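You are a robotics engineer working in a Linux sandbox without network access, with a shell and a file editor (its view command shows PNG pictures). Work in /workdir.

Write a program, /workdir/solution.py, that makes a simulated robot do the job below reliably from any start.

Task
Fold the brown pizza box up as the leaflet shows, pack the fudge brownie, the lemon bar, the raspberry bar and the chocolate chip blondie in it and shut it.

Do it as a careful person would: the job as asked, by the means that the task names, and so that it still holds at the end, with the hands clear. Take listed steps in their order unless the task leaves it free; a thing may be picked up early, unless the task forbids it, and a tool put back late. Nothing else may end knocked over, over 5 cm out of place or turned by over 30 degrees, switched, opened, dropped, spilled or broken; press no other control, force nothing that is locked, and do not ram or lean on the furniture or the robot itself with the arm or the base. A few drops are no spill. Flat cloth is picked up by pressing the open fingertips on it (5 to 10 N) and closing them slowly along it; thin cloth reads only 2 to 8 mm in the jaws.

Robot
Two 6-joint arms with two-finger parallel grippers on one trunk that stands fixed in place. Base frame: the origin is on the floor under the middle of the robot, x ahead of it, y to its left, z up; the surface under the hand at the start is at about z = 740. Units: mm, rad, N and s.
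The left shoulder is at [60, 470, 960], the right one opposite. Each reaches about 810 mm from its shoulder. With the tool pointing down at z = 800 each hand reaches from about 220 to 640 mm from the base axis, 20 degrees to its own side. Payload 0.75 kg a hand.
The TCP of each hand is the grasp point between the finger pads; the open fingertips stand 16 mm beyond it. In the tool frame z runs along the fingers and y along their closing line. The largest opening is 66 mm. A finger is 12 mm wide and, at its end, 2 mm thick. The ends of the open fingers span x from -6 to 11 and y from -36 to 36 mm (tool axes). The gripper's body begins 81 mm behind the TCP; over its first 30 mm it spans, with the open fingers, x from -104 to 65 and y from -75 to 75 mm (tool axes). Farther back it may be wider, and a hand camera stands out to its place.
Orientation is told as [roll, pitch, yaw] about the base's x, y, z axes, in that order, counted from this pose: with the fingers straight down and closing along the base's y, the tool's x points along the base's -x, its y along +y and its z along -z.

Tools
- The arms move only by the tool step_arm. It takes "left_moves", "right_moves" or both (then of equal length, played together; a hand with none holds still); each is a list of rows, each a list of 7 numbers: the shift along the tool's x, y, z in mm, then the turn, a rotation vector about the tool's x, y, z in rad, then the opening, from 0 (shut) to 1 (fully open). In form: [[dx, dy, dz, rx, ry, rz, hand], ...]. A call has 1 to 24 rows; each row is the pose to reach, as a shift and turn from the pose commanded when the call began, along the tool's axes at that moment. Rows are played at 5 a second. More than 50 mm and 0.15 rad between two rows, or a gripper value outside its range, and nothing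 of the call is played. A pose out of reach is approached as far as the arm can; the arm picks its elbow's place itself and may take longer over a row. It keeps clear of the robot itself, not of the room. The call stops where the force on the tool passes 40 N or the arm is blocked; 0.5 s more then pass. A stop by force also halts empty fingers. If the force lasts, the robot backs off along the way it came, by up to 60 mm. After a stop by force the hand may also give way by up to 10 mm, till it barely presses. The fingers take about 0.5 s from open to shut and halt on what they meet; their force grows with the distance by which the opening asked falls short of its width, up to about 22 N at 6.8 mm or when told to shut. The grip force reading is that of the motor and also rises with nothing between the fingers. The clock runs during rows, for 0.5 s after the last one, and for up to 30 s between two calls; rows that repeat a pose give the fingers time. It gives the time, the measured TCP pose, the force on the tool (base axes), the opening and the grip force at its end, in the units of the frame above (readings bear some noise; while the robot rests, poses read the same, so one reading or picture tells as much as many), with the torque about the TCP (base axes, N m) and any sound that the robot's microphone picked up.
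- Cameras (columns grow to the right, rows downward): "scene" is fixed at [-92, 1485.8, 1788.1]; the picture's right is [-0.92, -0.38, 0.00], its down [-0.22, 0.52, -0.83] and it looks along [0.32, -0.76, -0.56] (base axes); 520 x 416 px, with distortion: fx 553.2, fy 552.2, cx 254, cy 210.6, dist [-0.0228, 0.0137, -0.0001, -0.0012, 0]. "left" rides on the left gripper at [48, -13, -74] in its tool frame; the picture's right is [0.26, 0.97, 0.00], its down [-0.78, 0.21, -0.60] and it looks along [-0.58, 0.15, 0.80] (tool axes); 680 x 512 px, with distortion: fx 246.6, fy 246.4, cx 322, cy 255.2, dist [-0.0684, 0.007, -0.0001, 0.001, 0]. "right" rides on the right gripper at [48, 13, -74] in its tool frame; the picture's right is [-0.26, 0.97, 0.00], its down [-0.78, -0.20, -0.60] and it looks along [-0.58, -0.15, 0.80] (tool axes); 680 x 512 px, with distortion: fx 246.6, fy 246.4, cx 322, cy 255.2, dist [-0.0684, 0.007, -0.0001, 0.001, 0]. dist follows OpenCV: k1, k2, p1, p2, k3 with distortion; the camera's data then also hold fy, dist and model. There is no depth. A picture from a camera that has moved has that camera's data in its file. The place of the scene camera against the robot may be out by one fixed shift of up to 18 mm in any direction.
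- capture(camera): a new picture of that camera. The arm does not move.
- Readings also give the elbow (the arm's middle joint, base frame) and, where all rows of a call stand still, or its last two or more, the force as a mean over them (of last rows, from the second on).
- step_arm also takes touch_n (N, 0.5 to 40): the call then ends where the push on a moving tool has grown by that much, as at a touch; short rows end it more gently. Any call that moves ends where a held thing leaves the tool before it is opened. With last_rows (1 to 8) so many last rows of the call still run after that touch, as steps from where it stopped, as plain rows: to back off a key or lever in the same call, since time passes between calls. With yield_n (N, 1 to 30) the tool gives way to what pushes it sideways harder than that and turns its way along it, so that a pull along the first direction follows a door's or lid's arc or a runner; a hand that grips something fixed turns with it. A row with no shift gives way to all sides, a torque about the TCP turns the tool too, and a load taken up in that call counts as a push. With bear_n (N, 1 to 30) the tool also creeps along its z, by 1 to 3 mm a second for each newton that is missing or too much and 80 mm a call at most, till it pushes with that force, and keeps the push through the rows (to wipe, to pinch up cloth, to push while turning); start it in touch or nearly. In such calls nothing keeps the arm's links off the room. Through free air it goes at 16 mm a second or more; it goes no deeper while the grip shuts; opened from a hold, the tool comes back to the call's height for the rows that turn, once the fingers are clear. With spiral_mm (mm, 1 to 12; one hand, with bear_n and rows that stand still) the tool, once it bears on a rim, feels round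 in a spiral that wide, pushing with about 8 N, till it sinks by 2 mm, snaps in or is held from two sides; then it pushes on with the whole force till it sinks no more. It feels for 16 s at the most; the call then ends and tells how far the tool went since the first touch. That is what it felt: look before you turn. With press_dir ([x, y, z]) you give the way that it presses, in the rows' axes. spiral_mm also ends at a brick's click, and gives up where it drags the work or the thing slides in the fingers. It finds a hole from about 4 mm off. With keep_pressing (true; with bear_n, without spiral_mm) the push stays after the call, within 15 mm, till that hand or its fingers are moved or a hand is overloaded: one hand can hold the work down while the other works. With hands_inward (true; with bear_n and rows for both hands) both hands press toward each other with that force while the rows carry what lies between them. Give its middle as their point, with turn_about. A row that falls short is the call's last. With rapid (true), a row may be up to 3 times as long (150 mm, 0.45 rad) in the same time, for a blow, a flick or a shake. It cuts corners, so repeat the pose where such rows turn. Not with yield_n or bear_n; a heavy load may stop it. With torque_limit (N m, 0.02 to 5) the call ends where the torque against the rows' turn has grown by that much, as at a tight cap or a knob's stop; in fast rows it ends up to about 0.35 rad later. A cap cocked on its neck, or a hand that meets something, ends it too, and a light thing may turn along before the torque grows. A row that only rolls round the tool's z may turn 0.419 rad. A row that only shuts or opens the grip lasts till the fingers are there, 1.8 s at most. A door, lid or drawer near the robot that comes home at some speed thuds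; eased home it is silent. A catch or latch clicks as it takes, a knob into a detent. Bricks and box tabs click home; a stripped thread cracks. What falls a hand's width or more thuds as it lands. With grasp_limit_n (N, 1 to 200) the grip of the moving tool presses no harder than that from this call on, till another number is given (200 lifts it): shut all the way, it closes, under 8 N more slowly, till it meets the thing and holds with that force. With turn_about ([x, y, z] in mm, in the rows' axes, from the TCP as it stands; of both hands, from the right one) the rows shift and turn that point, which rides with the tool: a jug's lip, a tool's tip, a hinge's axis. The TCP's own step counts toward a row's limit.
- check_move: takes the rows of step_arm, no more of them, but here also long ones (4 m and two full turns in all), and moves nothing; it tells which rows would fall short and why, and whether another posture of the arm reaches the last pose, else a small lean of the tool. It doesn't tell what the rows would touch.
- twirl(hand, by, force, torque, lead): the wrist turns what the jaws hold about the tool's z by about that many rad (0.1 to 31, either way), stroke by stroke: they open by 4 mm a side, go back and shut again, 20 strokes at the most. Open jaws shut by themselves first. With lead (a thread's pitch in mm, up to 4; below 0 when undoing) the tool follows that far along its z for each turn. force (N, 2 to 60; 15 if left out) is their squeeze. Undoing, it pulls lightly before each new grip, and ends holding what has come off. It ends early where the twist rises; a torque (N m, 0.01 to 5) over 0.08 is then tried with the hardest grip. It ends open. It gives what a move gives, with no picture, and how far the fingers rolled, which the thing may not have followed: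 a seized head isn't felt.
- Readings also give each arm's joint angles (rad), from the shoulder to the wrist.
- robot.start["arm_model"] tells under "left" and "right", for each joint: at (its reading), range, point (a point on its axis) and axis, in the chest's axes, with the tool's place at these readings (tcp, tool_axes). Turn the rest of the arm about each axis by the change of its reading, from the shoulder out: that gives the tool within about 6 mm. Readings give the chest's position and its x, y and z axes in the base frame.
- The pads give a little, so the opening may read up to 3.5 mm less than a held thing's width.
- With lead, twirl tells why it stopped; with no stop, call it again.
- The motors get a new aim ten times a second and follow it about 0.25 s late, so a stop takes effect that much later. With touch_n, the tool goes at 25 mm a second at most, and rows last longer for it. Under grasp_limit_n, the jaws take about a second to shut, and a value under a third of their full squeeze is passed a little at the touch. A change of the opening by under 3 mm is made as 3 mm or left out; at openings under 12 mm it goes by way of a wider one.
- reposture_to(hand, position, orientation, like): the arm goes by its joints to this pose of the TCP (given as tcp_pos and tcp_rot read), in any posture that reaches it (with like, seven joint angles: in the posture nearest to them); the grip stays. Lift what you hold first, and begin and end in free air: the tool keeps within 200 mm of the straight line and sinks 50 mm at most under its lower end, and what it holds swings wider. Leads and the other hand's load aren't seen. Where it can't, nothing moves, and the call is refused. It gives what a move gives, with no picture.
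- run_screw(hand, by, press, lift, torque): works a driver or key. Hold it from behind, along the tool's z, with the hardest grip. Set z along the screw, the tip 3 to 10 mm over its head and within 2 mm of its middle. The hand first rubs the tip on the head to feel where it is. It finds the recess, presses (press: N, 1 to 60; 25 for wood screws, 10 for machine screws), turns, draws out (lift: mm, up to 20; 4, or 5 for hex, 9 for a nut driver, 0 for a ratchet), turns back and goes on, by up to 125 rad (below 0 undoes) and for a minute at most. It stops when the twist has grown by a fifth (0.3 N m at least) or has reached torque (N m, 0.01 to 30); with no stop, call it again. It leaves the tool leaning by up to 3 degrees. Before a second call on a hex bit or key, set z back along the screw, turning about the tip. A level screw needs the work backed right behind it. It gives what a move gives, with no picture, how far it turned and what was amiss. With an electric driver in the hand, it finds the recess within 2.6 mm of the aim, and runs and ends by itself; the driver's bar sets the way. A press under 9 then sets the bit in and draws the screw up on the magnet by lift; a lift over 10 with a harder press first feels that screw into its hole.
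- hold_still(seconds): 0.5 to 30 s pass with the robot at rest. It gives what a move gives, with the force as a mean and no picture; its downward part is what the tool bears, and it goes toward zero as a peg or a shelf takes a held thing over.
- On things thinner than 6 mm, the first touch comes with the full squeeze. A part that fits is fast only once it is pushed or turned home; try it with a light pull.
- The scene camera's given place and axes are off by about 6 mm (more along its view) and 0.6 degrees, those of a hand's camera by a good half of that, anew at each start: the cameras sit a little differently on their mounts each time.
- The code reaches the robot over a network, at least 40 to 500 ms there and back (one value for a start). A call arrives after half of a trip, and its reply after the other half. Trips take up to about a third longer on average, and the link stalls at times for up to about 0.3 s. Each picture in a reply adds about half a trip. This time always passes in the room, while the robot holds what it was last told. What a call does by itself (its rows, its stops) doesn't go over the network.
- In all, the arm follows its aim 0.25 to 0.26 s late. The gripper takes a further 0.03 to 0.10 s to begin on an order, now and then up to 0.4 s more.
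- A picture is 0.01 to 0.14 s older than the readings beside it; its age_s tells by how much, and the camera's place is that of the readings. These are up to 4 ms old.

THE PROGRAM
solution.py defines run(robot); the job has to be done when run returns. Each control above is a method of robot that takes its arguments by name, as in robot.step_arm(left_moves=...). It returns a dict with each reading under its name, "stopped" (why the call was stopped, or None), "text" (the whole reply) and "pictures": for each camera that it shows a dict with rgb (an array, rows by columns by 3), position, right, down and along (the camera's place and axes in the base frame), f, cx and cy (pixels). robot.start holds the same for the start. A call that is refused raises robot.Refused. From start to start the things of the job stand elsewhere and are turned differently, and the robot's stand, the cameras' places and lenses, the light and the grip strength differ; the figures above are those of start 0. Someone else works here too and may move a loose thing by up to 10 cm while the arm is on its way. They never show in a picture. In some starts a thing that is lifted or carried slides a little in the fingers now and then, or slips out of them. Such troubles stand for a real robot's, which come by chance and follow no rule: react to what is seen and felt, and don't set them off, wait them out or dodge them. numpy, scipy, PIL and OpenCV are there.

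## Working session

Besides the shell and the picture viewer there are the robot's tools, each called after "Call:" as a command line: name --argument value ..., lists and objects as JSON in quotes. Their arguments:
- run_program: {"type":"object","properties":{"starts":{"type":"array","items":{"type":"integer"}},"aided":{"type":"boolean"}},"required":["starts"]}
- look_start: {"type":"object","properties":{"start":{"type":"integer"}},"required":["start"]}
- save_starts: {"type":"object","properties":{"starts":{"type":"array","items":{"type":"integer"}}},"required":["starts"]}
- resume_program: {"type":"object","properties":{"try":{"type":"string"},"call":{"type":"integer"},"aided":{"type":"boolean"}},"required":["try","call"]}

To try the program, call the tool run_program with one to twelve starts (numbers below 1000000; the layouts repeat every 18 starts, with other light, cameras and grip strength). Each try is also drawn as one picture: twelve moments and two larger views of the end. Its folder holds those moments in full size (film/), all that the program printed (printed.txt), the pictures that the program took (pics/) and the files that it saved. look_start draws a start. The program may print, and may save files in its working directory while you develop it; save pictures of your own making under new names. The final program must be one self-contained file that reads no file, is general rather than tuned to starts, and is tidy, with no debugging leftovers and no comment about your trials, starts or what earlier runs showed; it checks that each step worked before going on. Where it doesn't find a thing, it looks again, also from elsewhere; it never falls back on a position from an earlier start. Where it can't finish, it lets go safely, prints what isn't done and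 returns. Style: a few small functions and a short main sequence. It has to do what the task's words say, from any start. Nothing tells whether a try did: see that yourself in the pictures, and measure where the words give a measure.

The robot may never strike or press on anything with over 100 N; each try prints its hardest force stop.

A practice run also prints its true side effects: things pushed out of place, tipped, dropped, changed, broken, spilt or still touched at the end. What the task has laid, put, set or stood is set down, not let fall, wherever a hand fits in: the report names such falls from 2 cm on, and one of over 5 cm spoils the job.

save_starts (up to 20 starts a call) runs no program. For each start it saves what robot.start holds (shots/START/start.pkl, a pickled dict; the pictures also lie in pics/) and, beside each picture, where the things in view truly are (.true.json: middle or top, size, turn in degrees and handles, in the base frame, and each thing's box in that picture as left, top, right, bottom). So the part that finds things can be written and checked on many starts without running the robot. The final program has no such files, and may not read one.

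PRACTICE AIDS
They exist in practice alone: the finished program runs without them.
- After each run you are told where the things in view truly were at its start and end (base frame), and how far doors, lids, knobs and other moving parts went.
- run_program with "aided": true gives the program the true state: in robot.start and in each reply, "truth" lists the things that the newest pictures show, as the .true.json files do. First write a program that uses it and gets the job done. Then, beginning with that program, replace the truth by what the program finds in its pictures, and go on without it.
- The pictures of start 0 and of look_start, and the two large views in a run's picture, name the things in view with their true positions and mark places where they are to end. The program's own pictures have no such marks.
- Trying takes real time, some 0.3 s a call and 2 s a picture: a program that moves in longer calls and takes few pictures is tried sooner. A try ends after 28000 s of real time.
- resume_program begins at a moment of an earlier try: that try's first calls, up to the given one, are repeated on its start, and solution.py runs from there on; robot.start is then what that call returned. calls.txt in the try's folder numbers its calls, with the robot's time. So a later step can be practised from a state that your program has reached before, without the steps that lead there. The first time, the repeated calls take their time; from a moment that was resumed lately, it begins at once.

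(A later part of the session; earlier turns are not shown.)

Call:
run_program --starts '[54,55,56,57,58,59,60,61,62,63,64,65]'

```text
start 54: the program ran to its end; ended at 2262 s after 1356 calls; force stops 3, the hardest at 44 N; side effects: none; picture: runs/134_start54/film.png
truly, at the start (base frame, mm): brown pizza box middle [458.0, 199.0, 741.0], turned 17.0 degrees; fudge brownie middle [595.0, -283.0, 754.0], turned 74.0 degrees; brown pizza box inside top [457.0, 201.0, 743.0], turned 17.0 degrees; lemon bar middle [619.0, -213.0, 754.0], turned 72.0 degrees; raspberry bar middle [491.0, -247.0, 754.0], turned 70.0 degrees; chocolate chip blondie middle [515.0, -177.0, 754.0], turned 68.0 degrees; brown pizza box left front ear middle [380.0, 48.0, 741.0], turned to -0.0 degrees (shut 90.0, open 0.0); brown pizza box left side middle [345.0, 165.0, 741.0], turned to 0.0 degrees (shut 90.0, open 0.0); brown pizza box front wall middle [493.0, 81.0, 741.0], turned to -0.0 degrees (shut 90.0, open 0.0); brown pizza box wall top middle [502.0, 52.0, 741.0], turned to -0.0 degrees (shut 90.0, open 0.0); brown pizza box inner wall middle [510.0, 24.0, 741.0], turned to -0.0 degrees (shut 90.0, open 0.0); training bottle middle [435.0, -490.0, 789.0], turned -90.0 degrees; bottle nipple middle [350.0, -480.0, 758.0], turned -90.0 degrees; brown pizza box left back ear middle [309.0, 282.0, 741.0], turned to 0.0 degrees (shut 90.0, open 0.0); handle ring middle [275.0, -450.0, 757.0], turned -90.0 degrees; brown pizza box back wall middle [422.0, 317.0, 741.0], turned to -0.0 degrees (shut 90.0, open 0.0)
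truly, at the end (base frame, mm): brown pizza box middle [445.0, 137.0, 741.0], turned 11.0 degrees; brown pizza box inside top [445.0, 138.0, 743.0], turned 11.0 degrees; brown pizza box lid middle [444.0, 142.0, 792.0], turned to 91.7 degrees (shut 90.0, open 0.0); brown pizza box wall top middle [463.0, 45.0, 795.0], turned to 78.1 degrees (shut 90.0, open 0.0); brown pizza box inner wall middle [462.0, 49.0, 770.0], turned to 101.0 degrees (shut 90.0, open 0.0); brown pizza box lid flap middle [462.0, 52.0, 768.0], turned to 88.5 degrees (shut 90.0, open 0.0); brown pizza box front wall middle [464.0, 42.0, 768.0], turned to 89.6 degrees (shut 90.0, open 0.0); brown pizza box left lid wing middle [361.0, 122.0, 771.0], turned to 94.3 degrees (shut 90.0, open 0.0); brown pizza box left side middle [355.0, 119.0, 768.0], turned to 89.4 degrees (shut 90.0, open 0.0); brown pizza box right side middle [535.0, 154.0, 768.0], turned to 89.4 degrees (shut 90.0, open 0.0); brown pizza box back wall middle [426.0, 231.0, 768.0], turned to 89.7 degrees (shut 90.0, open 0.0); small baking sheet middle [555.0, -230.0, 746.0], turned 71.0 degrees; bottle collar middle [450.0, -395.0, 752.0], turned -90.0 degrees; travel cap middle [535.0, -410.0, 761.0], turned -90.0 degrees; training bottle middle [435.0, -490.0, 789.0], turned -90.0 degrees; handle ring middle [275.0, -450.0, 757.0], turned -90.0 degrees
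truly, parts that move: brown pizza box left front ear turns from 90 (shut) to 0 (open) degrees: -0 at the start, -39.8 to 144.7 on the way, 89.6 at the end; brown pizza box left side turns from 90 (shut) to 0 (open) degrees: 0 at the start, 0 to 149.5 on the way, 89.4 at the end; brown pizza box front wall turns from 90 (shut) to 0 (open) degrees: -0 at the start, -0.3 to 90.5 on the way, 89.6 at the end; brown pizza box wall top turns from 90 (shut) to 0 (open) degrees: -0 at the start, -0 to 80.3 on the way, 78.1 at the end; brown pizza box inner wall turns from 90 (shut) to 0 (open) degrees: -0 at the start, -0 to 142.4 on the way, 101 at the end; brown pizza box left back ear turns from 90 (shut) to 0 (open) degrees: 0 at the start, -39.8 to 138.2 on the way, 89.6 at the end; brown pizza box back wall turns from 90 (shut) to 0 (open) degrees: -0 at the start, -2.6 to 90.5 on the way, 89.7 at the end; brown pizza box right lid wing turns from 90 (shut) to 0 (open) degrees: 0 at the start, 0 to 161.1 on the way, 95.5 at the end
The box is folded, packed and shut.

start 55: the program ran to its end; ended at 2646 s after 1492 calls; force stops 1, the hardest at 40 N; side effects: none; picture: runs/134_start55/film.png
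truly, at the start (base frame, mm): brown pizza box middle [425.0, 275.0, 741.0], turned -5.0 degrees; fudge brownie middle [373.0, -20.0, 754.0], turned -100.0 degrees; brown pizza box inside top [425.0, 277.0, 743.0], turned -5.0 degrees; lemon bar middle [356.0, -93.0, 754.0], turned -102.0 degrees; raspberry bar middle [480.0, -46.0, 754.0], turned -104.0 degrees; chocolate chip blondie middle [463.0, -119.0, 754.0], turned -106.0 degrees; small baking sheet middle [418.0, -69.0, 746.0], turned -103.0 degrees; brown pizza box left side middle [307.0, 287.0, 741.0], turned to 0.0 degrees (shut 90.0, open 0.0); brown pizza box left front ear middle [296.0, 165.0, 741.0], turned to -0.0 degrees (shut 90.0, open 0.0); brown pizza box front wall middle [413.0, 153.0, 741.0], turned to -0.0 degrees (shut 90.0, open 0.0); brown pizza box wall top middle [410.0, 123.0, 741.0], turned to -0.0 degrees (shut 90.0, open 0.0); brown pizza box inner wall middle [408.0, 94.0, 741.0], turned to -0.0 degrees (shut 90.0, open 0.0); brown pizza box right side middle [543.0, 264.0, 741.0], turned to 0.0 degrees (shut 90.0, open 0.0); brown pizza box right front ear middle [531.0, 142.0, 741.0], turned to -0.0 degrees (shut 90.0, open 0.0); brown pizza box left back ear middle [319.0, 409.0, 741.0], turned to 0.0 degrees (shut 90.0, open 0.0); brown pizza box back wall middle [437.0, 398.0, 741.0], turned to -0.0 degrees (shut 90.0, open 0.0)
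truly, at the end (base frame, mm): brown pizza box inside top [408.0, 233.0, 743.0], turned -5.0 degrees; brown pizza box wall top middle [399.0, 138.0, 795.0], turned to 80.8 degrees (shut 90.0, open 0.0); brown pizza box lid middle [408.0, 236.0, 792.0], turned to 91.7 degrees (shut 90.0, open 0.0); small baking sheet middle [417.0, -72.0, 746.0], turned -103.0 degrees; brown pizza box inner wall middle [399.0, 142.0, 769.0], turned to 98.3 degrees (shut 90.0, open 0.0); brown pizza box lid flap middle [399.0, 145.0, 767.0], turned to 88.5 degrees (shut 90.0, open 0.0); brown pizza box front wall middle [398.0, 135.0, 768.0], turned to 89.5 degrees (shut 90.0, open 0.0); brown pizza box left lid wing middle [320.0, 241.0, 771.0], turned to 88.1 degrees (shut 90.0, open 0.0); brown pizza box left side middle [316.0, 239.0, 768.0], turned to 89.8 degrees (shut 90.0, open 0.0); brown pizza box right side middle [499.0, 222.0, 768.0], turned to 89.4 degrees (shut 90.0, open 0.0); air vent middle [360.0, -295.0, 751.0], turned -90.0 degrees; brown pizza box back wall middle [416.0, 327.0, 768.0], turned to 89.8 degrees (shut 90.0, open 0.0); bottle collar middle [450.0, -295.0, 752.0], turned -90.0 degrees; bottle nipple middle [350.0, -380.0, 758.0], turned -90.0 degrees; training bottle middle [435.0, -390.0, 789.0], turned -90.0 degrees; travel cap middle [535.0, -310.0, 761.0], turned -90.0 degrees
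truly, parts that move: brown pizza box left side turns from 90 (shut) to 0 (open) degrees: 0 at the start, 0 to 151.6 on the way, 89.8 at the end; brown pizza box left front ear turns from 90 (shut) to 0 (open) degrees: -0 at the start, -47.9 to 133.4 on the way, 89.6 at the end; brown pizza box front wall turns from 90 (shut) to 0 (open) degrees: -0 at the start, -0.3 to 92 on the way, 89.5 at the end; brown pizza box wall top turns from 90 (shut) to 0 (open) degrees: -0 at the start, -0 to 83 on the way, 80.8 at the end; brown pizza box inner wall turns from 90 (shut) to 0 (open) degrees: -0 at the start, -0 to 139.2 on the way, 98.3 at the end; brown pizza box right side turns from 90 (shut) to 0 (open) degrees: 0 at the start, 0 to 151.5 on the way, 89.4 at the end; brown pizza box right front ear turns from 90 (shut) to 0 (open) degrees: -0 at the start, -47.4 to 132.9 on the way, 89.6 at the end; brown pizza box left back ear turns from 90 (shut) to 0 (open) degrees: 0 at the start, -47.9 to 142.2 on the way, 89.6 at the end
The box is folded, packed and shut.

start 56: the program ran to its end; ended at 2308 s after 1365 calls; force stops 0; side effects: none; picture: runs/134_start56/film.png
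truly, at the start (base frame, mm): brown pizza box middle [360.0, 124.0, 741.0], turned 1.0 degrees; fudge brownie middle [529.0, -236.0, 754.0], turned 96.0 degrees; brown pizza box inside top [360.0, 126.0, 743.0], turned 1.0 degrees; lemon bar middle [525.0, -161.0, 754.0], turned 94.0 degrees; raspberry bar middle [419.0, -242.0, 754.0], turned 92.0 degrees; chocolate chip blondie middle [416.0, -167.0, 754.0], turned 90.0 degrees; small baking sheet middle [472.0, -201.0, 746.0], turned 93.0 degrees; air vent middle [360.0, -445.0, 751.0], turned -90.0 degrees; bottle collar middle [450.0, -445.0, 752.0], turned -90.0 degrees; brown pizza box front wall middle [362.0, 1.0, 741.0], turned to -0.0 degrees (shut 90.0, open 0.0); brown pizza box left side middle [242.0, 122.0, 741.0], turned to 0.0 degrees (shut 90.0, open 0.0); travel cap middle [535.0, -460.0, 761.0], turned -90.0 degrees; brown pizza box wall top middle [363.0, -29.0, 741.0], turned to -0.0 degrees (shut 90.0, open 0.0); brown pizza box left front ear middle [244.0, 0.0, 741.0], turned to -0.0 degrees (shut 90.0, open 0.0); training bottle middle [435.0, -540.0, 789.0], turned -90.0 degrees; brown pizza box right side middle [479.0, 126.0, 741.0], turned to 0.0 degrees (shut 90.0, open 0.0)
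truly, at the end (base frame, mm): brown pizza box inside top [466.0, 160.0, 743.0], turned -1.0 degrees; brown pizza box wall top middle [464.0, 65.0, 795.0], turned to 79.6 degrees (shut 90.0, open 0.0); brown pizza box lid middle [466.0, 164.0, 791.0], turned to 92.9 degrees (shut 90.0, open 0.0); small baking sheet middle [473.0, -199.0, 746.0], turned 94.0 degrees; brown pizza box inner wall middle [464.0, 69.0, 770.0], turned to 99.5 degrees (shut 90.0, open 0.0); brown pizza box lid flap middle [464.0, 73.0, 766.0], turned to 87.2 degrees (shut 90.0, open 0.0); brown pizza box front wall middle [464.0, 62.0, 768.0], turned to 89.6 degrees (shut 90.0, open 0.0); brown pizza box left lid wing middle [381.0, 163.0, 770.0], turned to 94.4 degrees (shut 90.0, open 0.0); brown pizza box left side middle [375.0, 161.0, 768.0], turned to 89.6 degrees (shut 90.0, open 0.0); brown pizza box right side middle [558.0, 156.0, 768.0], turned to 89.5 degrees (shut 90.0, open 0.0); brown pizza box back wall middle [469.0, 256.0, 768.0], turned to 89.1 degrees (shut 90.0, open 0.0); box leaflet middle [752.0, 70.0, 873.0], turned -81.0 degrees; travel cap middle [535.0, -460.0, 761.0], turned -90.0 degrees
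truly, parts that move: brown pizza box front wall turns from 90 (shut) to 0 (open) degrees: -0 at the start, -0.3 to 91.3 on the way, 89.6 at the end; brown pizza box left side turns from 90 (shut) to 0 (open) degrees: 0 at the start, 0 to 147.2 on the way, 89.6 at the end; brown pizza box wall top turns from 90 (shut) to 0 (open) degrees: -0 at the start, -0 to 81.8 on the way, 79.6 at the end; brown pizza box left front ear turns from 90 (shut) to 0 (open) degrees: -0 at the start, -29.4 to 145.3 on the way, 89.6 at the end; brown pizza box right side turns from 90 (shut) to 0 (open) degrees: 0 at the start, 0 to 149.4 on the way, 89.5 at the end; brown pizza box inner wall turns from 90 (shut) to 0 (open) degrees: -0 at the start, -0 to 142.5 on the way, 99.5 at the end; brown pizza box back wall turns from 90 (shut) to 0 (open) degrees: -0 at the start, -2.5 to 90.5 on the way, 89.1 at the end; brown pizza box right front ear turns from 90 (shut) to 0 (open) degrees: -0 at the start, -39.3 to 132 on the way, 89.6 at the end
The box is folded, packed and shut.

start 57: the program ran to its end; ended at 2298 s after 1414 calls; force stops 0; side effects: none; picture: runs/134_start57/film.png
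truly, at the start (base frame, mm): brown pizza box middle [510.0, 313.0, 741.0], turned -3.0 degrees; fudge brownie middle [438.0, -100.0, 754.0], turned -56.0 degrees; brown pizza box inside top [510.0, 314.0, 743.0], turned -3.0 degrees; lemon bar middle [477.0, -164.0, 754.0], turned -58.0 degrees; raspberry bar middle [532.0, -43.0, 754.0], turned -60.0 degrees; chocolate chip blondie middle [571.0, -107.0, 754.0], turned -62.0 degrees; brown pizza box left front ear middle [385.0, 197.0, 741.0], turned to -0.0 degrees (shut 90.0, open 0.0); brown pizza box inner wall middle [499.0, 130.0, 741.0], turned to -0.0 degrees (shut 90.0, open 0.0); brown pizza box wall top middle [501.0, 160.0, 741.0], turned to -0.0 degrees (shut 90.0, open 0.0); brown pizza box left side middle [392.0, 320.0, 741.0], turned to 0.0 degrees (shut 90.0, open 0.0); brown pizza box front wall middle [503.0, 190.0, 741.0], turned to -0.0 degrees (shut 90.0, open 0.0); bottle nipple middle [450.0, -380.0, 758.0], turned -90.0 degrees; training bottle middle [535.0, -390.0, 789.0], turned -90.0 degrees
truly, at the end (base frame, mm): brown pizza box inside top [440.0, 173.0, 743.0], turned 0.0 degrees; brown pizza box wall top middle [439.0, 77.0, 795.0], turned to 84.2 degrees (shut 90.0, open 0.0); brown pizza box lid middle [440.0, 177.0, 791.0], turned to 92.8 degrees (shut 90.0, open 0.0); brown pizza box inner wall middle [439.0, 81.0, 769.0], turned to 95.0 degrees (shut 90.0, open 0.0); brown pizza box front wall middle [439.0, 74.0, 768.0], turned to 89.5 degrees (shut 90.0, open 0.0); brown pizza box lid flap middle [439.0, 85.0, 766.0], turned to 87.2 degrees (shut 90.0, open 0.0); air vent middle [460.0, -295.0, 751.0], turned -90.0 degrees; brown pizza box left lid wing middle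 [354.0, 174.0, 770.0], turned to 93.9 degrees (shut 90.0, open 0.0); brown pizza box right side middle [531.0, 170.0, 768.0], turned to 89.5 degrees (shut 90.0, open 0.0); small baking sheet middle [506.0, -105.0, 746.0], turned -60.0 degrees; brown pizza box left side middle [348.0, 171.0, 768.0], turned to 89.7 degrees (shut 90.0, open 0.0); handle ring middle [375.0, -350.0, 757.0], turned -90.0 degrees; brown pizza box back wall middle [440.0, 268.0, 768.0], turned to 89.2 degrees (shut 90.0, open 0.0); bottle collar middle [550.0, -295.0, 752.0], turned -90.0 degrees; bottle nipple middle [450.0, -380.0, 758.0], turned -90.0 degrees; training bottle middle [535.0, -390.0, 789.0], turned -90.0 degrees
truly, parts that move: brown pizza box left front ear turns from 90 (shut) to 0 (open) degrees: -0 at the start, -47.3 to 144.7 on the way, 89.6 at the end; brown pizza box inner wall turns from 90 (shut) to 0 (open) degrees: -0 at the start, -0 to 139.9 on the way, 95 at the end; brown pizza box wall top turns from 90 (shut) to 0 (open) degrees: -0 at the start, -1.2 to 86.4 on the way, 84.2 at the end; brown pizza box left side turns from 90 (shut) to 0 (open) degrees: 0 at the start, 0 to 151.5 on the way, 89.7 at the end; brown pizza box front wall turns from 90 (shut) to 0 (open) degrees: -0 at the start, -0.1 to 91.3 on the way, 89.5 at the end; brown pizza box left lid wing turns from 90 (shut) to 0 (open) degrees: 0 at the start, 0 to 161.5 on the way, 93.9 at the end; brown pizza box lid turns from 90 (shut) to 0 (open) degrees: 0 at the start, -1.4 to 92.8 on the way, 92.8 at the end; brown pizza box left back ear turns from 90 (shut) to 0 (open) degrees: 0 at the start, -47.2 to 142.5 on the way, 89.6 at the end
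The box is folded, packed and shut.

start 58: the program ran to its end; ended at 2332 s after 1337 calls; force stops 0; side effects: none; picture: runs/134_start58/film.png
truly, at the start (base frame, mm): brown pizza box middle [355.0, 160.0, 741.0], turned -21.0 degrees; fudge brownie middle [498.0, -179.0, 754.0], turned 107.0 degrees; brown pizza box inside top [356.0, 162.0, 743.0], turned -21.0 degrees; lemon bar middle [480.0, -106.0, 754.0], turned 105.0 degrees; raspberry bar middle [391.0, -205.0, 754.0], turned 103.0 degrees; chocolate chip blondie middle [373.0, -132.0, 754.0], turned 101.0 degrees; brown pizza box front wall middle [312.0, 45.0, 741.0], turned to -0.0 degrees (shut 90.0, open 0.0); brown pizza box wall top middle [301.0, 17.0, 741.0], turned to -0.0 degrees (shut 90.0, open 0.0); brown pizza box right side middle [466.0, 118.0, 741.0], turned to 0.0 degrees (shut 90.0, open 0.0); brown pizza box inner wall middle [291.0, -11.0, 741.0], turned to -0.0 degrees (shut 90.0, open 0.0); brown pizza box left side middle [245.0, 202.0, 741.0], turned to 0.0 degrees (shut 90.0, open 0.0); brown pizza box right front ear middle [422.0, 4.0, 741.0], turned to -0.0 degrees (shut 90.0, open 0.0); brown pizza box left front ear middle [202.0, 87.0, 741.0], turned to -0.0 degrees (shut 90.0, open 0.0); small baking sheet middle [435.0, -156.0, 746.0], turned 104.0 degrees; brown pizza box back wall middle [399.0, 275.0, 741.0], turned to -0.0 degrees (shut 90.0, open 0.0); brown pizza box right back ear middle [509.0, 233.0, 741.0], turned to 0.0 degrees (shut 90.0, open 0.0)
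truly, at the end (base frame, mm): brown pizza box inside top [469.0, 160.0, 743.0], turned -2.0 degrees; brown pizza box wall top middle [466.0, 65.0, 795.0], turned to 78.1 degrees (shut 90.0, open 0.0); brown pizza box lid middle [469.0, 163.0, 791.0], turned to 92.3 degrees (shut 90.0, open 0.0); small baking sheet middle [435.0, -156.0, 746.0], turned 104.0 degrees; brown pizza box inner wall middle [466.0, 68.0, 770.0], turned to 101.0 degrees (shut 90.0, open 0.0); brown pizza box lid flap middle [466.0, 72.0, 766.0], turned to 87.9 degrees (shut 90.0, open 0.0); brown pizza box front wall middle [466.0, 61.0, 768.0], turned to 89.6 degrees (shut 90.0, open 0.0); brown pizza box left lid wing middle [384.0, 163.0, 770.0], turned to 94.7 degrees (shut 90.0, open 0.0); brown pizza box left side middle [377.0, 161.0, 768.0], turned to 89.5 degrees (shut 90.0, open 0.0); brown pizza box right side middle [561.0, 155.0, 768.0], turned to 89.5 degrees (shut 90.0, open 0.0); brown pizza box back wall middle [472.0, 255.0, 768.0], turned to 89.7 degrees (shut 90.0, open 0.0); bottle collar middle [450.0, -395.0, 752.0], turned -90.0 degrees; box leaflet middle [725.0, 48.0, 873.0], turned -89.0 degrees
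truly, parts that move: brown pizza box front wall turns from 90 (shut) to 0 (open) degrees: -0 at the start, -0.1 to 94 on the way, 89.6 at the end; brown pizza box wall top turns from 90 (shut) to 0 (open) degrees: -0 at the start, -0 to 80.4 on the way, 78.1 at the end; brown pizza box right side turns from 90 (shut) to 0 (open) degrees: 0 at the start, 0 to 138.6 on the way, 89.5 at the end; brown pizza box inner wall turns from 90 (shut) to 0 (open) degrees: -0 at the start, -0 to 134.4 on the way, 101 at the end; brown pizza box left side turns from 90 (shut) to 0 (open) degrees: 0 at the start, 0 to 146.6 on the way, 89.5 at the end; brown pizza box right front ear turns from 90 (shut) to 0 (open) degrees: -0 at the start, -8.1 to 132.1 on the way, 89.6 at the end; brown pizza box left front ear turns from 90 (shut) to 0 (open) degrees: -0 at the start, -27.9 to 144.2 on the way, 89.6 at the end; brown pizza box back wall turns from 90 (shut) to 0 (open) degrees: -0 at the start, -2.2 to 90.5 on the way, 89.7 at the end
The box is folded, packed and shut.

start 59: the program ran to its end; ended at 2310 s after 1347 calls; force stops 0; side effects: none; picture: runs/134_start59/film.png
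truly, at the start (base frame, mm): brown pizza box middle [328.0, 285.0, 741.0], turned 12.0 degrees; fudge brownie middle [584.0, -174.0, 754.0], turned 98.0 degrees; brown pizza box inside top [327.0, 287.0, 743.0], turned 12.0 degrees; lemon bar middle [578.0, -99.0, 754.0], turned 96.0 degrees; raspberry bar middle [475.0, -183.0, 754.0], turned 94.0 degrees; chocolate chip blondie middle [468.0, -109.0, 754.0], turned 92.0 degrees; brown pizza box wall top middle [360.0, 135.0, 741.0], turned to -0.0 degrees (shut 90.0, open 0.0); brown pizza box front wall middle [354.0, 164.0, 741.0], turned to -0.0 degrees (shut 90.0, open 0.0); brown pizza box inner wall middle [366.0, 106.0, 741.0], turned to -0.0 degrees (shut 90.0, open 0.0); brown pizza box left front ear middle [238.0, 140.0, 741.0], turned to -0.0 degrees (shut 90.0, open 0.0); brown pizza box left side middle [212.0, 260.0, 741.0], turned to -0.0 degrees (shut 90.0, open 0.0); brown pizza box right front ear middle [469.0, 190.0, 741.0], turned to -0.0 degrees (shut 90.0, open 0.0); brown pizza box right side middle [443.0, 310.0, 741.0], turned to 0.0 degrees (shut 90.0, open 0.0); training bottle middle [435.0, -390.0, 789.0], turned -90.0 degrees; brown pizza box back wall middle [302.0, 405.0, 741.0], turned to -0.0 degrees (shut 90.0, open 0.0); brown pizza box left back ear middle [187.0, 380.0, 741.0], turned to 0.0 degrees (shut 90.0, open 0.0)
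truly, at the end (base frame, mm): brown pizza box inside top [425.0, 139.0, 743.0], turned 11.0 degrees; brown pizza box lid middle [424.0, 143.0, 792.0], turned to 91.7 degrees (shut 90.0, open 0.0); air vent middle [360.0, -295.0, 751.0], turned -90.0 degrees; brown pizza box wall top middle [444.0, 46.0, 795.0], turned to 78.1 degrees (shut 90.0, open 0.0); bottle collar middle [450.0, -295.0, 752.0], turned -90.0 degrees; brown pizza box inner wall middle [443.0, 50.0, 770.0], turned to 101.0 degrees (shut 90.0, open 0.0); brown pizza box lid flap middle [442.0, 53.0, 768.0], turned to 88.5 degrees (shut 90.0, open 0.0); brown pizza box front wall middle [445.0, 43.0, 768.0], turned to 89.6 degrees (shut 90.0, open 0.0); brown pizza box left lid wing middle [341.0, 123.0, 771.0], turned to 94.2 degrees (shut 90.0, open 0.0); training bottle middle [435.0, -390.0, 789.0], turned -90.0 degrees; brown pizza box left side middle [335.0, 119.0, 768.0], turned to 89.4 degrees (shut 90.0, open 0.0); bottle nipple middle [350.0, -380.0, 758.0], turned -90.0 degrees; handle ring middle [275.0, -350.0, 757.0], turned -90.0 degrees; brown pizza box right side middle [515.0, 156.0, 768.0], turned to 89.4 degrees (shut 90.0, open 0.0); travel cap middle [535.0, -310.0, 761.0], turned -90.0 degrees; brown pizza box back wall middle [406.0, 232.0, 768.0], turned to 89.8 degrees (shut 90.0, open 0.0)
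truly, parts that move: brown pizza box wall top turns from 90 (shut) to 0 (open) degrees: -0 at the start, -0 to 81 on the way, 78.1 at the end; brown pizza box front wall turns from 90 (shut) to 0 (open) degrees: -0 at the start, -0.1 to 91.7 on the way, 89.6 at the end; brown pizza box inner wall turns from 90 (shut) to 0 (open) degrees: -0 at the start, -0 to 136.5 on the way, 101 at the end; brown pizza box left front ear turns from 90 (shut) to 0 (open) degrees: -0 at the start, -37.7 to 136.5 on the way, 89.6 at the end; brown pizza box left side turns from 90 (shut) to 0 (open) degrees: -0 at the start, -0 to 149 on the way, 89.4 at the end; brown pizza box right front ear turns from 90 (shut) to 0 (open) degrees: -0 at the start, -28 to 133.6 on the way, 89.6 at the end; brown pizza box right side turns from 90 (shut) to 0 (open) degrees: 0 at the start, 0 to 146.9 on the way, 89.4 at the end; brown pizza box back wall turns from 90 (shut) to 0 (open) degrees: -0 at the start, -2.9 to 90.5 on the way, 89.8 at the end
The box is folded, packed and shut.

start 60: the program ran to its end; ended at 2657 s after 1456 calls; force stops 0; side effects: none; picture: runs/134_start60/film.png
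truly, at the start (base frame, mm): brown pizza box middle [442.0, 93.0, 741.0], turned -19.0 degrees; fudge brownie middle [680.0, -244.0, 754.0], turned 89.0 degrees; brown pizza box inside top [442.0, 94.0, 743.0], turned -19.0 degrees; lemon bar middle [686.0, -169.0, 754.0], turned 87.0 degrees; raspberry bar middle [570.0, -236.0, 754.0], turned 85.0 degrees; chocolate chip blondie middle [576.0, -161.0, 754.0], turned 83.0 degrees; air vent middle [410.0, -395.0, 751.0], turned -90.0 degrees; bottle collar middle [500.0, -395.0, 752.0], turned -90.0 degrees; brown pizza box inner wall middle [383.0, -80.0, 741.0], turned to -0.0 degrees (shut 90.0, open 0.0); handle ring middle [325.0, -450.0, 757.0], turned -90.0 degrees; training bottle middle [485.0, -490.0, 789.0], turned -90.0 degrees; bottle nipple middle [400.0, -480.0, 758.0], turned -90.0 degrees; travel cap middle [585.0, -410.0, 761.0], turned -90.0 degrees; brown pizza box wall top middle [392.0, -52.0, 741.0], turned to -0.0 degrees (shut 90.0, open 0.0); brown pizza box left front ear middle [290.0, 15.0, 741.0], turned to -0.0 degrees (shut 90.0, open 0.0); brown pizza box left side middle [330.0, 131.0, 741.0], turned to 0.0 degrees (shut 90.0, open 0.0)
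truly, at the end (base frame, mm): brown pizza box inside top [436.0, 141.0, 743.0], turned 10.0 degrees; brown pizza box wall top middle [453.0, 47.0, 795.0], turned to 78.1 degrees (shut 90.0, open 0.0); brown pizza box lid middle [435.0, 146.0, 792.0], turned to 93.8 degrees (shut 90.0, open 0.0); brown pizza box inner wall middle [452.0, 51.0, 770.0], turned to 101.0 degrees (shut 90.0, open 0.0); brown pizza box lid flap middle [451.0, 55.0, 767.0], turned to 86.1 degrees (shut 90.0, open 0.0); brown pizza box front wall middle [453.0, 44.0, 768.0], turned to 89.6 degrees (shut 90.0, open 0.0); brown pizza box left lid wing middle [352.0, 128.0, 771.0], turned to 94.6 degrees (shut 90.0, open 0.0); brown pizza box left side middle [346.0, 123.0, 768.0], turned to 89.5 degrees (shut 90.0, open 0.0); brown pizza box right side middle [527.0, 155.0, 768.0], turned to 89.5 degrees (shut 90.0, open 0.0); brown pizza box back wall middle [420.0, 235.0, 768.0], turned to 87.9 degrees (shut 90.0, open 0.0); small baking sheet middle [628.0, -203.0, 746.0], turned 86.0 degrees; training bottle middle [485.0, -490.0, 789.0], turned -90.0 degrees; travel cap middle [585.0, -410.0, 761.0], turned -90.0 degrees; box leaflet middle [767.0, 177.0, 873.0], turned -104.0 degrees; name band middle [585.0, -505.0, 749.0], turned -90.0 degrees
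truly, parts that move: brown pizza box inner wall turns from 90 (shut) to 0 (open) degrees: -0 at the start, -0 to 134.4 on the way, 101 at the end; brown pizza box wall top turns from 90 (shut) to 0 (open) degrees: -0 at the start, -0 to 80.3 on the way, 78.1 at the end; brown pizza box left front ear turns from 90 (shut) to 0 (open) degrees: -0 at the start, -40.3 to 141 on the way, 89.6 at the end; brown pizza box left side turns from 90 (shut) to 0 (open) degrees: 0 at the start, 0 to 149.6 on the way, 89.5 at the end; brown pizza box front wall turns from 90 (shut) to 0 (open) degrees: -0 at the start, -0.1 to 92.8 on the way, 89.6 at the end; brown pizza box left lid wing turns from 90 (shut) to 0 (open) degrees: 0 at the start, 0 to 159.8 on the way, 94.6 at the end; brown pizza box lid turns from 90 (shut) to 0 (open) degrees: 0 at the start, -1.4 to 93.8 on the way, 93.8 at the end; brown pizza box lid flap turns from 90 (shut) to 0 (open) degrees: 0 at the start, 0 to 111.8 on the way, 86.1 at the end
The box is folded, packed and shut.

start 61: the program ran to its end; ended at 3329 s after 1763 calls; force stops 2, the hardest at 41 N; side effects: none; picture: runs/134_start61/film.png
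truly, at the start (base frame, mm): brown pizza box middle [458.0, 196.0, 741.0], turned -18.0 degrees; fudge brownie middle [457.0, -206.0, 754.0], turned -48.0 degrees; brown pizza box inside top [459.0, 198.0, 743.0], turned -18.0 degrees; lemon bar middle [504.0, -264.0, 754.0], turned -50.0 degrees; raspberry bar middle [543.0, -137.0, 754.0], turned -52.0 degrees; chocolate chip blondie middle [590.0, -195.0, 754.0], turned -54.0 degrees; brown pizza box left front ear middle [308.0, 117.0, 741.0], turned to -0.0 degrees (shut 90.0, open 0.0); brown pizza box inner wall middle [401.0, 23.0, 741.0], turned to -0.0 degrees (shut 90.0, open 0.0); brown pizza box wall top middle [410.0, 51.0, 741.0], turned to -0.0 degrees (shut 90.0, open 0.0); small baking sheet middle [524.0, -201.0, 746.0], turned -51.0 degrees; brown pizza box front wall middle [419.0, 79.0, 741.0], turned to -0.0 degrees (shut 90.0, open 0.0); brown pizza box left side middle [346.0, 234.0, 741.0], turned to 0.0 degrees (shut 90.0, open 0.0); brown pizza box right front ear middle [532.0, 43.0, 741.0], turned to -0.0 degrees (shut 90.0, open 0.0); air vent middle [460.0, -395.0, 751.0], turned -90.0 degrees; handle ring middle [375.0, -450.0, 757.0], turned -90.0 degrees; brown pizza box left back ear middle [385.0, 350.0, 741.0], turned to 0.0 degrees (shut 90.0, open 0.0)
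truly, at the end (base frame, mm): brown pizza box inside top [447.0, 172.0, 743.0], turned 0.0 degrees; brown pizza box wall top middle [447.0, 77.0, 795.0], turned to 78.3 degrees (shut 90.0, open 0.0); brown pizza box lid middle [447.0, 176.0, 791.0], turned to 92.6 degrees (shut 90.0, open 0.0); brown pizza box inner wall middle [447.0, 81.0, 770.0], turned to 100.7 degrees (shut 90.0, open 0.0); brown pizza box front wall middle [447.0, 74.0, 768.0], turned to 89.6 degrees (shut 90.0, open 0.0); brown pizza box lid flap middle [447.0, 85.0, 766.0], turned to 87.6 degrees (shut 90.0, open 0.0); brown pizza box left lid wing middle [362.0, 174.0, 770.0], turned to 94.6 degrees (shut 90.0, open 0.0); small baking sheet middle [524.0, -201.0, 746.0], turned -51.0 degrees; brown pizza box left side middle [356.0, 171.0, 768.0], turned to 89.7 degrees (shut 90.0, open 0.0); brown pizza box right side middle [539.0, 170.0, 768.0], turned to 89.5 degrees (shut 90.0, open 0.0); brown pizza box back wall middle [448.0, 268.0, 768.0], turned to 89.4 degrees (shut 90.0, open 0.0); bottle collar middle [550.0, -395.0, 752.0], turned -90.0 degrees; handle ring middle [375.0, -450.0, 757.0], turned -90.0 degrees; training bottle middle [535.0, -490.0, 789.0], turned -90.0 degrees; travel cap middle [635.0, -410.0, 761.0], turned -90.0 degrees; box leaflet middle [839.0, 165.0, 873.0], turned -94.0 degrees
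truly, parts that move: brown pizza box left front ear turns from 90 (shut) to 0 (open) degrees: -0 at the start, -55.4 to 144.4 on the way, 89.6 at the end; brown pizza box inner wall turns from 90 (shut) to 0 (open) degrees: -0 at the start, -0 to 137.9 on the way, 100.7 at the end; brown pizza box wall top turns from 90 (shut) to 0 (open) degrees: -0 at the start, -0 to 80.7 on the way, 78.3 at the end; brown pizza box front wall turns from 90 (shut) to 0 (open) degrees: -0 at the start, -0.1 to 93.6 on the way, 89.6 at the end; brown pizza box left side turns from 90 (shut) to 0 (open) degrees: 0 at the start, 0 to 153.7 on the way, 89.7 at the end; brown pizza box right front ear turns from 90 (shut) to 0 (open) degrees: -0 at the start, -27.9 to 133.4 on the way, 89.6 at the end; brown pizza box left back ear turns from 90 (shut) to 0 (open) degrees: 0 at the start, -55.3 to 142.7 on the way, 89.6 at the end; brown pizza box left lid wing turns from 90 (shut) to 0 (open) degrees: 0 at the start, 0 to 162.7 on the way, 94.6 at the end
Trouble: the front wall does not lock.
The box is folded, packed and shut.

start 62: the program ran to its end; ended at 2351 s after 1321 calls; force stops 0; side effects: none; picture: runs/134_start62/film.png
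truly, at the start (base frame, mm): brown pizza box middle [341.0, 155.0, 741.0], turned 11.0 degrees; fudge brownie middle [543.0, -276.0, 754.0], turned 113.0 degrees; brown pizza box inside top [341.0, 157.0, 743.0], turned 11.0 degrees; lemon bar middle [517.0, -205.0, 754.0], turned 111.0 degrees; raspberry bar middle [440.0, -314.0, 754.0], turned 109.0 degrees; chocolate chip blondie middle [414.0, -244.0, 754.0], turned 107.0 degrees; small baking sheet middle [479.0, -260.0, 746.0], turned 110.0 degrees; bottle collar middle [450.0, -445.0, 752.0], turned -90.0 degrees; air vent middle [360.0, -445.0, 751.0], turned -90.0 degrees; travel cap middle [535.0, -460.0, 761.0], turned -90.0 degrees; brown pizza box left front ear middle [249.0, 12.0, 741.0], turned to -0.0 degrees (shut 90.0, open 0.0); training bottle middle [435.0, -540.0, 789.0], turned -90.0 degrees; brown pizza box left side middle [225.0, 132.0, 741.0], turned to -0.0 degrees (shut 90.0, open 0.0); brown pizza box front wall middle [365.0, 34.0, 741.0], turned to -0.0 degrees (shut 90.0, open 0.0); brown pizza box wall top middle [371.0, 5.0, 741.0], turned to -0.0 degrees (shut 90.0, open 0.0); brown pizza box inner wall middle [377.0, -24.0, 741.0], turned to -0.0 degrees (shut 90.0, open 0.0)
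truly, at the end (base frame, mm): brown pizza box inside top [445.0, 128.0, 743.0], turned 10.0 degrees; brown pizza box lid middle [444.0, 133.0, 792.0], turned to 93.7 degrees (shut 90.0, open 0.0); brown pizza box wall top middle [461.0, 34.0, 795.0], turned to 82.4 degrees (shut 90.0, open 0.0); small baking sheet middle [479.0, -260.0, 746.0], turned 110.0 degrees; brown pizza box inner wall middle [461.0, 38.0, 769.0], turned to 96.8 degrees (shut 90.0, open 0.0); brown pizza box lid flap middle [460.0, 42.0, 767.0], turned to 86.2 degrees (shut 90.0, open 0.0); brown pizza box front wall middle [462.0, 31.0, 768.0], turned to 89.5 degrees (shut 90.0, open 0.0); brown pizza box left lid wing middle [360.0, 115.0, 771.0], turned to 93.8 degrees (shut 90.0, open 0.0); brown pizza box left side middle [355.0, 110.0, 768.0], turned to 89.5 degrees (shut 90.0, open 0.0); brown pizza box right side middle [535.0, 142.0, 768.0], turned to 89.5 degrees (shut 90.0, open 0.0); brown pizza box back wall middle [428.0, 223.0, 768.0], turned to 87.9 degrees (shut 90.0, open 0.0); bottle collar middle [450.0, -445.0, 752.0], turned -90.0 degrees; box leaflet middle [697.0, 141.0, 873.0], turned -84.0 degrees; travel cap middle [535.0, -460.0, 761.0], turned -90.0 degrees
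truly, parts that move: brown pizza box left front ear turns from 90 (shut) to 0 (open) degrees: -0 at the start, -44.7 to 143.2 on the way, 89.6 at the end; brown pizza box left side turns from 90 (shut) to 0 (open) degrees: -0 at the start, -0 to 150.8 on the way, 89.5 at the end; brown pizza box front wall turns from 90 (shut) to 0 (open) degrees: -0 at the start, -0.1 to 90.6 on the way, 89.5 at the end; brown pizza box wall top turns from 90 (shut) to 0 (open) degrees: -0 at the start, -0 to 84.6 on the way, 82.4 at the end; brown pizza box inner wall turns from 90 (shut) to 0 (open) degrees: -0 at the start, -0 to 145.4 on the way, 96.8 at the end; brown pizza box right lid wing turns from 90 (shut) to 0 (open) degrees: 0 at the start, 0 to 152.5 on the way, 88 at the end; brown pizza box lid turns from 90 (shut) to 0 (open) degrees: 0 at the start, -1.3 to 93.7 on the way, 93.7 at the end; brown pizza box right back ear turns from 90 (shut) to 0 (open) degrees: 0 at the start, -39.5 to 140.8 on the way, 89.5 at the end
The box is folded, packed and shut.

start 63: the program ran to its end; ended at 2156 s after 1333 calls; force stops 1, the hardest at 41 N; side effects: none; picture: runs/134_start63/film.png
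truly, at the start (base frame, mm): brown pizza box middle [458.0, 213.0, 741.0], turned 9.0 degrees; fudge brownie middle [429.0, -55.0, 754.0], turned -85.0 degrees; brown pizza box inside top [458.0, 214.0, 743.0], turned 9.0 degrees; lemon bar middle [432.0, -130.0, 754.0], turned -87.0 degrees; raspberry bar middle [539.0, -51.0, 754.0], turned -89.0 degrees; chocolate chip blondie middle [542.0, -126.0, 754.0], turned -91.0 degrees; brown pizza box left side middle [342.0, 193.0, 741.0], turned to 0.0 degrees (shut 90.0, open 0.0); brown pizza box left front ear middle [362.0, 72.0, 741.0], turned to -0.0 degrees (shut 90.0, open 0.0); brown pizza box front wall middle [479.0, 91.0, 741.0], turned to -0.0 degrees (shut 90.0, open 0.0); brown pizza box wall top middle [483.0, 62.0, 741.0], turned to -0.0 degrees (shut 90.0, open 0.0); brown pizza box inner wall middle [488.0, 33.0, 741.0], turned to -0.0 degrees (shut 90.0, open 0.0); brown pizza box left back ear middle [322.0, 314.0, 741.0], turned to 0.0 degrees (shut 90.0, open 0.0); brown pizza box back wall middle [438.0, 334.0, 741.0], turned to -0.0 degrees (shut 90.0, open 0.0); brown pizza box right side middle [575.0, 232.0, 741.0], turned to 0.0 degrees (shut 90.0, open 0.0); brown pizza box right front ear middle [595.0, 111.0, 741.0], turned to -0.0 degrees (shut 90.0, open 0.0); small baking sheet middle [485.0, -90.0, 746.0], turned -88.0 degrees
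truly, at the end (base frame, mm): brown pizza box inside top [456.0, 184.0, 743.0], turned -5.0 degrees; brown pizza box wall top middle [448.0, 89.0, 795.0], turned to 82.1 degrees (shut 90.0, open 0.0); brown pizza box lid middle [457.0, 189.0, 792.0], turned to 93.0 degrees (shut 90.0, open 0.0); air vent middle [410.0, -295.0, 751.0], turned -90.0 degrees; brown pizza box inner wall middle [448.0, 93.0, 769.0], turned to 97.2 degrees (shut 90.0, open 0.0); brown pizza box lid flap middle [449.0, 97.0, 767.0], turned to 86.8 degrees (shut 90.0, open 0.0); brown pizza box front wall middle [448.0, 86.0, 768.0], turned to 89.5 degrees (shut 90.0, open 0.0); small baking sheet middle [485.0, -91.0, 746.0], turned -88.0 degrees; brown pizza box left lid wing middle [371.0, 193.0, 771.0], turned to 94.3 degrees (shut 90.0, open 0.0); brown pizza box left side middle [365.0, 190.0, 768.0], turned to 89.5 degrees (shut 90.0, open 0.0); brown pizza box right side middle [548.0, 174.0, 768.0], turned to 89.5 degrees (shut 90.0, open 0.0); bottle collar middle [500.0, -295.0, 752.0], turned -90.0 degrees; brown pizza box back wall middle [465.0, 279.0, 768.0], turned to 88.5 degrees (shut 90.0, open 0.0); handle ring middle [325.0, -350.0, 757.0], turned -90.0 degrees; bottle nipple middle [400.0, -380.0, 758.0], turned -90.0 degrees; training bottle middle [485.0, -390.0, 789.0], turned -90.0 degrees
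truly, parts that move: brown pizza box left side turns from 90 (shut) to 0 (open) degrees: 0 at the start, 0 to 149.6 on the way, 89.5 at the end; brown pizza box left front ear turns from 90 (shut) to 0 (open) degrees: -0 at the start, -40 to 141.5 on the way, 89.6 at the end; brown pizza box front wall turns from 90 (shut) to 0 (open) degrees: -0 at the start, -0.1 to 91 on the way, 89.5 at the end; brown pizza box wall top turns from 90 (shut) to 0 (open) degrees: -0 at the start, -0 to 84.3 on the way, 82.1 at the end; brown pizza box inner wall turns from 90 (shut) to 0 (open) degrees: -0 at the start, -0 to 141.6 on the way, 97.2 at the end; brown pizza box left back ear turns from 90 (shut) to 0 (open) degrees: 0 at the start, -40 to 141.3 on the way, 89.5 at the end; brown pizza box back wall turns from 90 (shut) to 0 (open) degrees: -0 at the start, -2.6 to 90.5 on the way, 88.5 at the end; brown pizza box right side turns from 90 (shut) to 0 (open) degrees: 0 at the start, 0 to 150.8 on the way, 89.5 at the end
The box is folded, packed and shut.

start 64: the program ran to its end; ended at 2684 s after 1416 calls; force stops 0; side effects: none; picture: runs/134_start64/film.png
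truly, at the start (base frame, mm): brown pizza box middle [411.0, 228.0, 741.0], turned -10.0 degrees; fudge brownie middle [350.0, -124.0, 754.0], turned -99.0 degrees; brown pizza box inside top [411.0, 229.0, 743.0], turned -10.0 degrees; lemon bar middle [335.0, -197.0, 754.0], turned -101.0 degrees; raspberry bar middle [458.0, -146.0, 754.0], turned -103.0 degrees; chocolate chip blondie middle [442.0, -219.0, 754.0], turned -105.0 degrees; brown pizza box left front ear middle [273.0, 128.0, 741.0], turned to -0.0 degrees (shut 90.0, open 0.0); brown pizza box front wall middle [389.0, 106.0, 741.0], turned to -0.0 degrees (shut 90.0, open 0.0); brown pizza box wall top middle [384.0, 77.0, 741.0], turned to -0.0 degrees (shut 90.0, open 0.0); small baking sheet middle [396.0, -172.0, 746.0], turned -102.0 degrees; brown pizza box inner wall middle [379.0, 48.0, 741.0], turned to -0.0 degrees (shut 90.0, open 0.0); brown pizza box left side middle [295.0, 249.0, 741.0], turned to 0.0 degrees (shut 90.0, open 0.0); bottle collar middle [450.0, -345.0, 752.0], turned -90.0 degrees; air vent middle [360.0, -345.0, 751.0], turned -90.0 degrees; travel cap middle [535.0, -360.0, 761.0], turned -90.0 degrees; brown pizza box right front ear middle [505.0, 86.0, 741.0], turned to -0.0 degrees (shut 90.0, open 0.0)
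truly, at the end (base frame, mm): brown pizza box inside top [434.0, 144.0, 743.0], turned 11.0 degrees; brown pizza box wall top middle [452.0, 50.0, 795.0], turned to 79.6 degrees (shut 90.0, open 0.0); brown pizza box lid middle [433.0, 147.0, 792.0], turned to 91.7 degrees (shut 90.0, open 0.0); small baking sheet middle [397.0, -171.0, 746.0], turned -101.0 degrees; brown pizza box inner wall middle [452.0, 54.0, 770.0], turned to 99.7 degrees (shut 90.0, open 0.0); brown pizza box lid flap middle [451.0, 58.0, 767.0], turned to 88.2 degrees (shut 90.0, open 0.0); brown pizza box front wall middle [453.0, 47.0, 768.0], turned to 89.6 degrees (shut 90.0, open 0.0); air vent middle [360.0, -345.0, 751.0], turned -90.0 degrees; brown pizza box left lid wing middle [350.0, 128.0, 771.0], turned to 94.2 degrees (shut 90.0, open 0.0); brown pizza box left side middle [344.0, 124.0, 768.0], turned to 89.4 degrees (shut 90.0, open 0.0); bottle collar middle [450.0, -345.0, 752.0], turned -90.0 degrees; brown pizza box right side middle [524.0, 160.0, 768.0], turned to 89.4 degrees (shut 90.0, open 0.0); brown pizza box back wall middle [415.0, 237.0, 768.0], turned to 89.8 degrees (shut 90.0, open 0.0); training bottle middle [435.0, -440.0, 789.0], turned -90.0 degrees; travel cap middle [535.0, -360.0, 761.0], turned -90.0 degrees; handle ring middle [275.0, -400.0, 757.0], turned -90.0 degrees
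truly, parts that move: brown pizza box left front ear turns from 90 (shut) to 0 (open) degrees: -0 at the start, -44.5 to 135.5 on the way, 89.6 at the end; brown pizza box front wall turns from 90 (shut) to 0 (open) degrees: -0 at the start, -0.6 to 92.9 on the way, 89.6 at the end; brown pizza box wall top turns from 90 (shut) to 0 (open) degrees: -0 at the start, -0 to 81.6 on the way, 79.6 at the end; brown pizza box inner wall turns from 90 (shut) to 0 (open) degrees: -0 at the start, -0 to 135.5 on the way, 99.7 at the end; brown pizza box left side turns from 90 (shut) to 0 (open) degrees: 0 at the start, 0 to 150.7 on the way, 89.4 at the end; brown pizza box right front ear turns from 90 (shut) to 0 (open) degrees: -0 at the start, -32.1 to 134.8 on the way, 89.6 at the end; brown pizza box lid turns from 90 (shut) to 0 (open) degrees: 0 at the start, -1.4 to 91.7 on the way, 91.7 at the end; brown pizza box left lid wing turns from 90 (shut) to 0 (open) degrees: 0 at the start, 0 to 160.6 on the way, 94.2 at the end
The box is folded, packed and shut.

start 65: the program ran to its end; ended at 2366 s after 1319 calls; force stops 0; side effects: none; picture: runs/134_start65/film.png
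truly, at the start (base frame, mm): brown pizza box middle [395.0, 150.0, 741.0], turned -17.0 degrees; fudge brownie middle [446.0, -160.0, 754.0], turned -78.0 degrees; brown pizza box inside top [395.0, 152.0, 743.0], turned -17.0 degrees; lemon bar middle [458.0, -234.0, 754.0], turned -80.0 degrees; raspberry bar middle [555.0, -143.0, 754.0], turned -82.0 degrees; chocolate chip blondie middle [567.0, -217.0, 754.0], turned -84.0 degrees; brown pizza box front wall middle [359.0, 32.0, 741.0], turned to -0.0 degrees (shut 90.0, open 0.0); brown pizza box wall top middle [350.0, 3.0, 741.0], turned to -0.0 degrees (shut 90.0, open 0.0); brown pizza box left front ear middle [246.0, 67.0, 741.0], turned to -0.0 degrees (shut 90.0, open 0.0); brown pizza box inner wall middle [342.0, -25.0, 741.0], turned to -0.0 degrees (shut 90.0, open 0.0); brown pizza box left side middle [281.0, 184.0, 741.0], turned to 0.0 degrees (shut 90.0, open 0.0); brown pizza box right front ear middle [472.0, -1.0, 741.0], turned to -0.0 degrees (shut 90.0, open 0.0); brown pizza box right side middle [508.0, 116.0, 741.0], turned to 0.0 degrees (shut 90.0, open 0.0); brown pizza box back wall middle [430.0, 268.0, 741.0], turned to -0.0 degrees (shut 90.0, open 0.0); brown pizza box left back ear middle [317.0, 301.0, 741.0], turned to 0.0 degrees (shut 90.0, open 0.0); small baking sheet middle [507.0, -188.0, 746.0], turned -81.0 degrees
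truly, at the end (base frame, mm): brown pizza box inside top [439.0, 136.0, 743.0], turned 10.0 degrees; brown pizza box lid middle [438.0, 140.0, 792.0], turned to 92.4 degrees (shut 90.0, open 0.0); brown pizza box wall top middle [455.0, 42.0, 795.0], turned to 83.6 degrees (shut 90.0, open 0.0); brown pizza box inner wall middle [455.0, 46.0, 769.0], turned to 95.7 degrees (shut 90.0, open 0.0); brown pizza box lid flap middle [454.0, 50.0, 767.0], turned to 87.5 degrees (shut 90.0, open 0.0); brown pizza box front wall middle [456.0, 39.0, 768.0], turned to 89.5 degrees (shut 90.0, open 0.0); brown pizza box left lid wing middle [353.0, 122.0, 771.0], turned to 89.6 degrees (shut 90.0, open 0.0); brown pizza box left side middle [349.0, 118.0, 768.0], turned to 89.4 degrees (shut 90.0, open 0.0); small baking sheet middle [507.0, -188.0, 746.0], turned -81.0 degrees; brown pizza box right side middle [529.0, 150.0, 768.0], turned to 89.4 degrees (shut 90.0, open 0.0); brown pizza box back wall middle [422.0, 230.0, 768.0], turned to 89.2 degrees (shut 90.0, open 0.0); air vent middle [410.0, -395.0, 751.0], turned -90.0 degrees; bottle collar middle [500.0, -395.0, 752.0], turned -90.0 degrees; handle ring middle [325.0, -450.0, 757.0], turned -90.0 degrees; bottle nipple middle [400.0, -480.0, 758.0], turned -90.0 degrees; training bottle middle [485.0, -490.0, 789.0], turned -90.0 degrees
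truly, parts that move: brown pizza box front wall turns from 90 (shut) to 0 (open) degrees: -0 at the start, -0.1 to 93.3 on the way, 89.5 at the end; brown pizza box wall top turns from 90 (shut) to 0 (open) degrees: -0 at the start, -0 to 85.2 on the way, 83.6 at the end; brown pizza box left front ear turns from 90 (shut) to 0 (open) degrees: -0 at the start, -36.7 to 142.9 on the way, 89.6 at the end; brown pizza box inner wall turns from 90 (shut) to 0 (open) degrees: -0 at the start, -0 to 148.3 on the way, 95.7 at the end; brown pizza box left side turns from 90 (shut) to 0 (open) degrees: 0 at the start, 0 to 148.8 on the way, 89.4 at the end; brown pizza box right front ear turns from 90 (shut) to 0 (open) degrees: -0 at the start, -31.4 to 130.6 on the way, 89.6 at the end; brown pizza box right side turns from 90 (shut) to 0 (open) degrees: 0 at the start, 0 to 147.5 on the way, 89.4 at the end; brown pizza box back wall turns from 90 (shut) to 0 (open) degrees: -0 at the start, -2.3 to 90.5 on the way, 89.2 at the end
The box is folded, packed and shut.
```

```bash
cd /workdir && cmp solution.py runs/134_start54/solution.py && echo same && cp solution.py final_134.py && rm -rf src_134 && cp -r src src_134 && ls runs/134_start54 && ls runs/134_start54/pics | tail -12 && for d in runs/134_start*; do echo $d $(cat $d/printed.txt | tr '\n' '|'); done
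```

```text
same
calls.txt
film
film.png
pics
printed.txt
solution.py
928_left.json
928_left.png
929_right.json
929_right.png
962_left.json
962_left.png
963_right.json
963_right.png
986_left.json
986_left.png
987_right.json
987_right.png
runs/134_start54 The box is folded, packed and shut.|
runs/134_start55 The box is folded, packed and shut.|
runs/134_start56 The box is folded, packed and shut.|
runs/134_start57 The box is folded, packed and shut.|
runs/134_start58 The box is folded, packed and shut.|
runs/134_start59 The box is folded, packed and shut.|
runs/134_start60 The box is folded, packed and shut.|
runs/134_start61 Trouble: the front wall does not lock.|The box is folded, packed and shut.|
runs/134_start62 The box is folded, packed and shut.|
runs/134_start63 The box is folded, packed and shut.|
runs/134_start64 The box is folded, packed and shut.|
runs/134_start65 The box is folded, packed and shut.|
```

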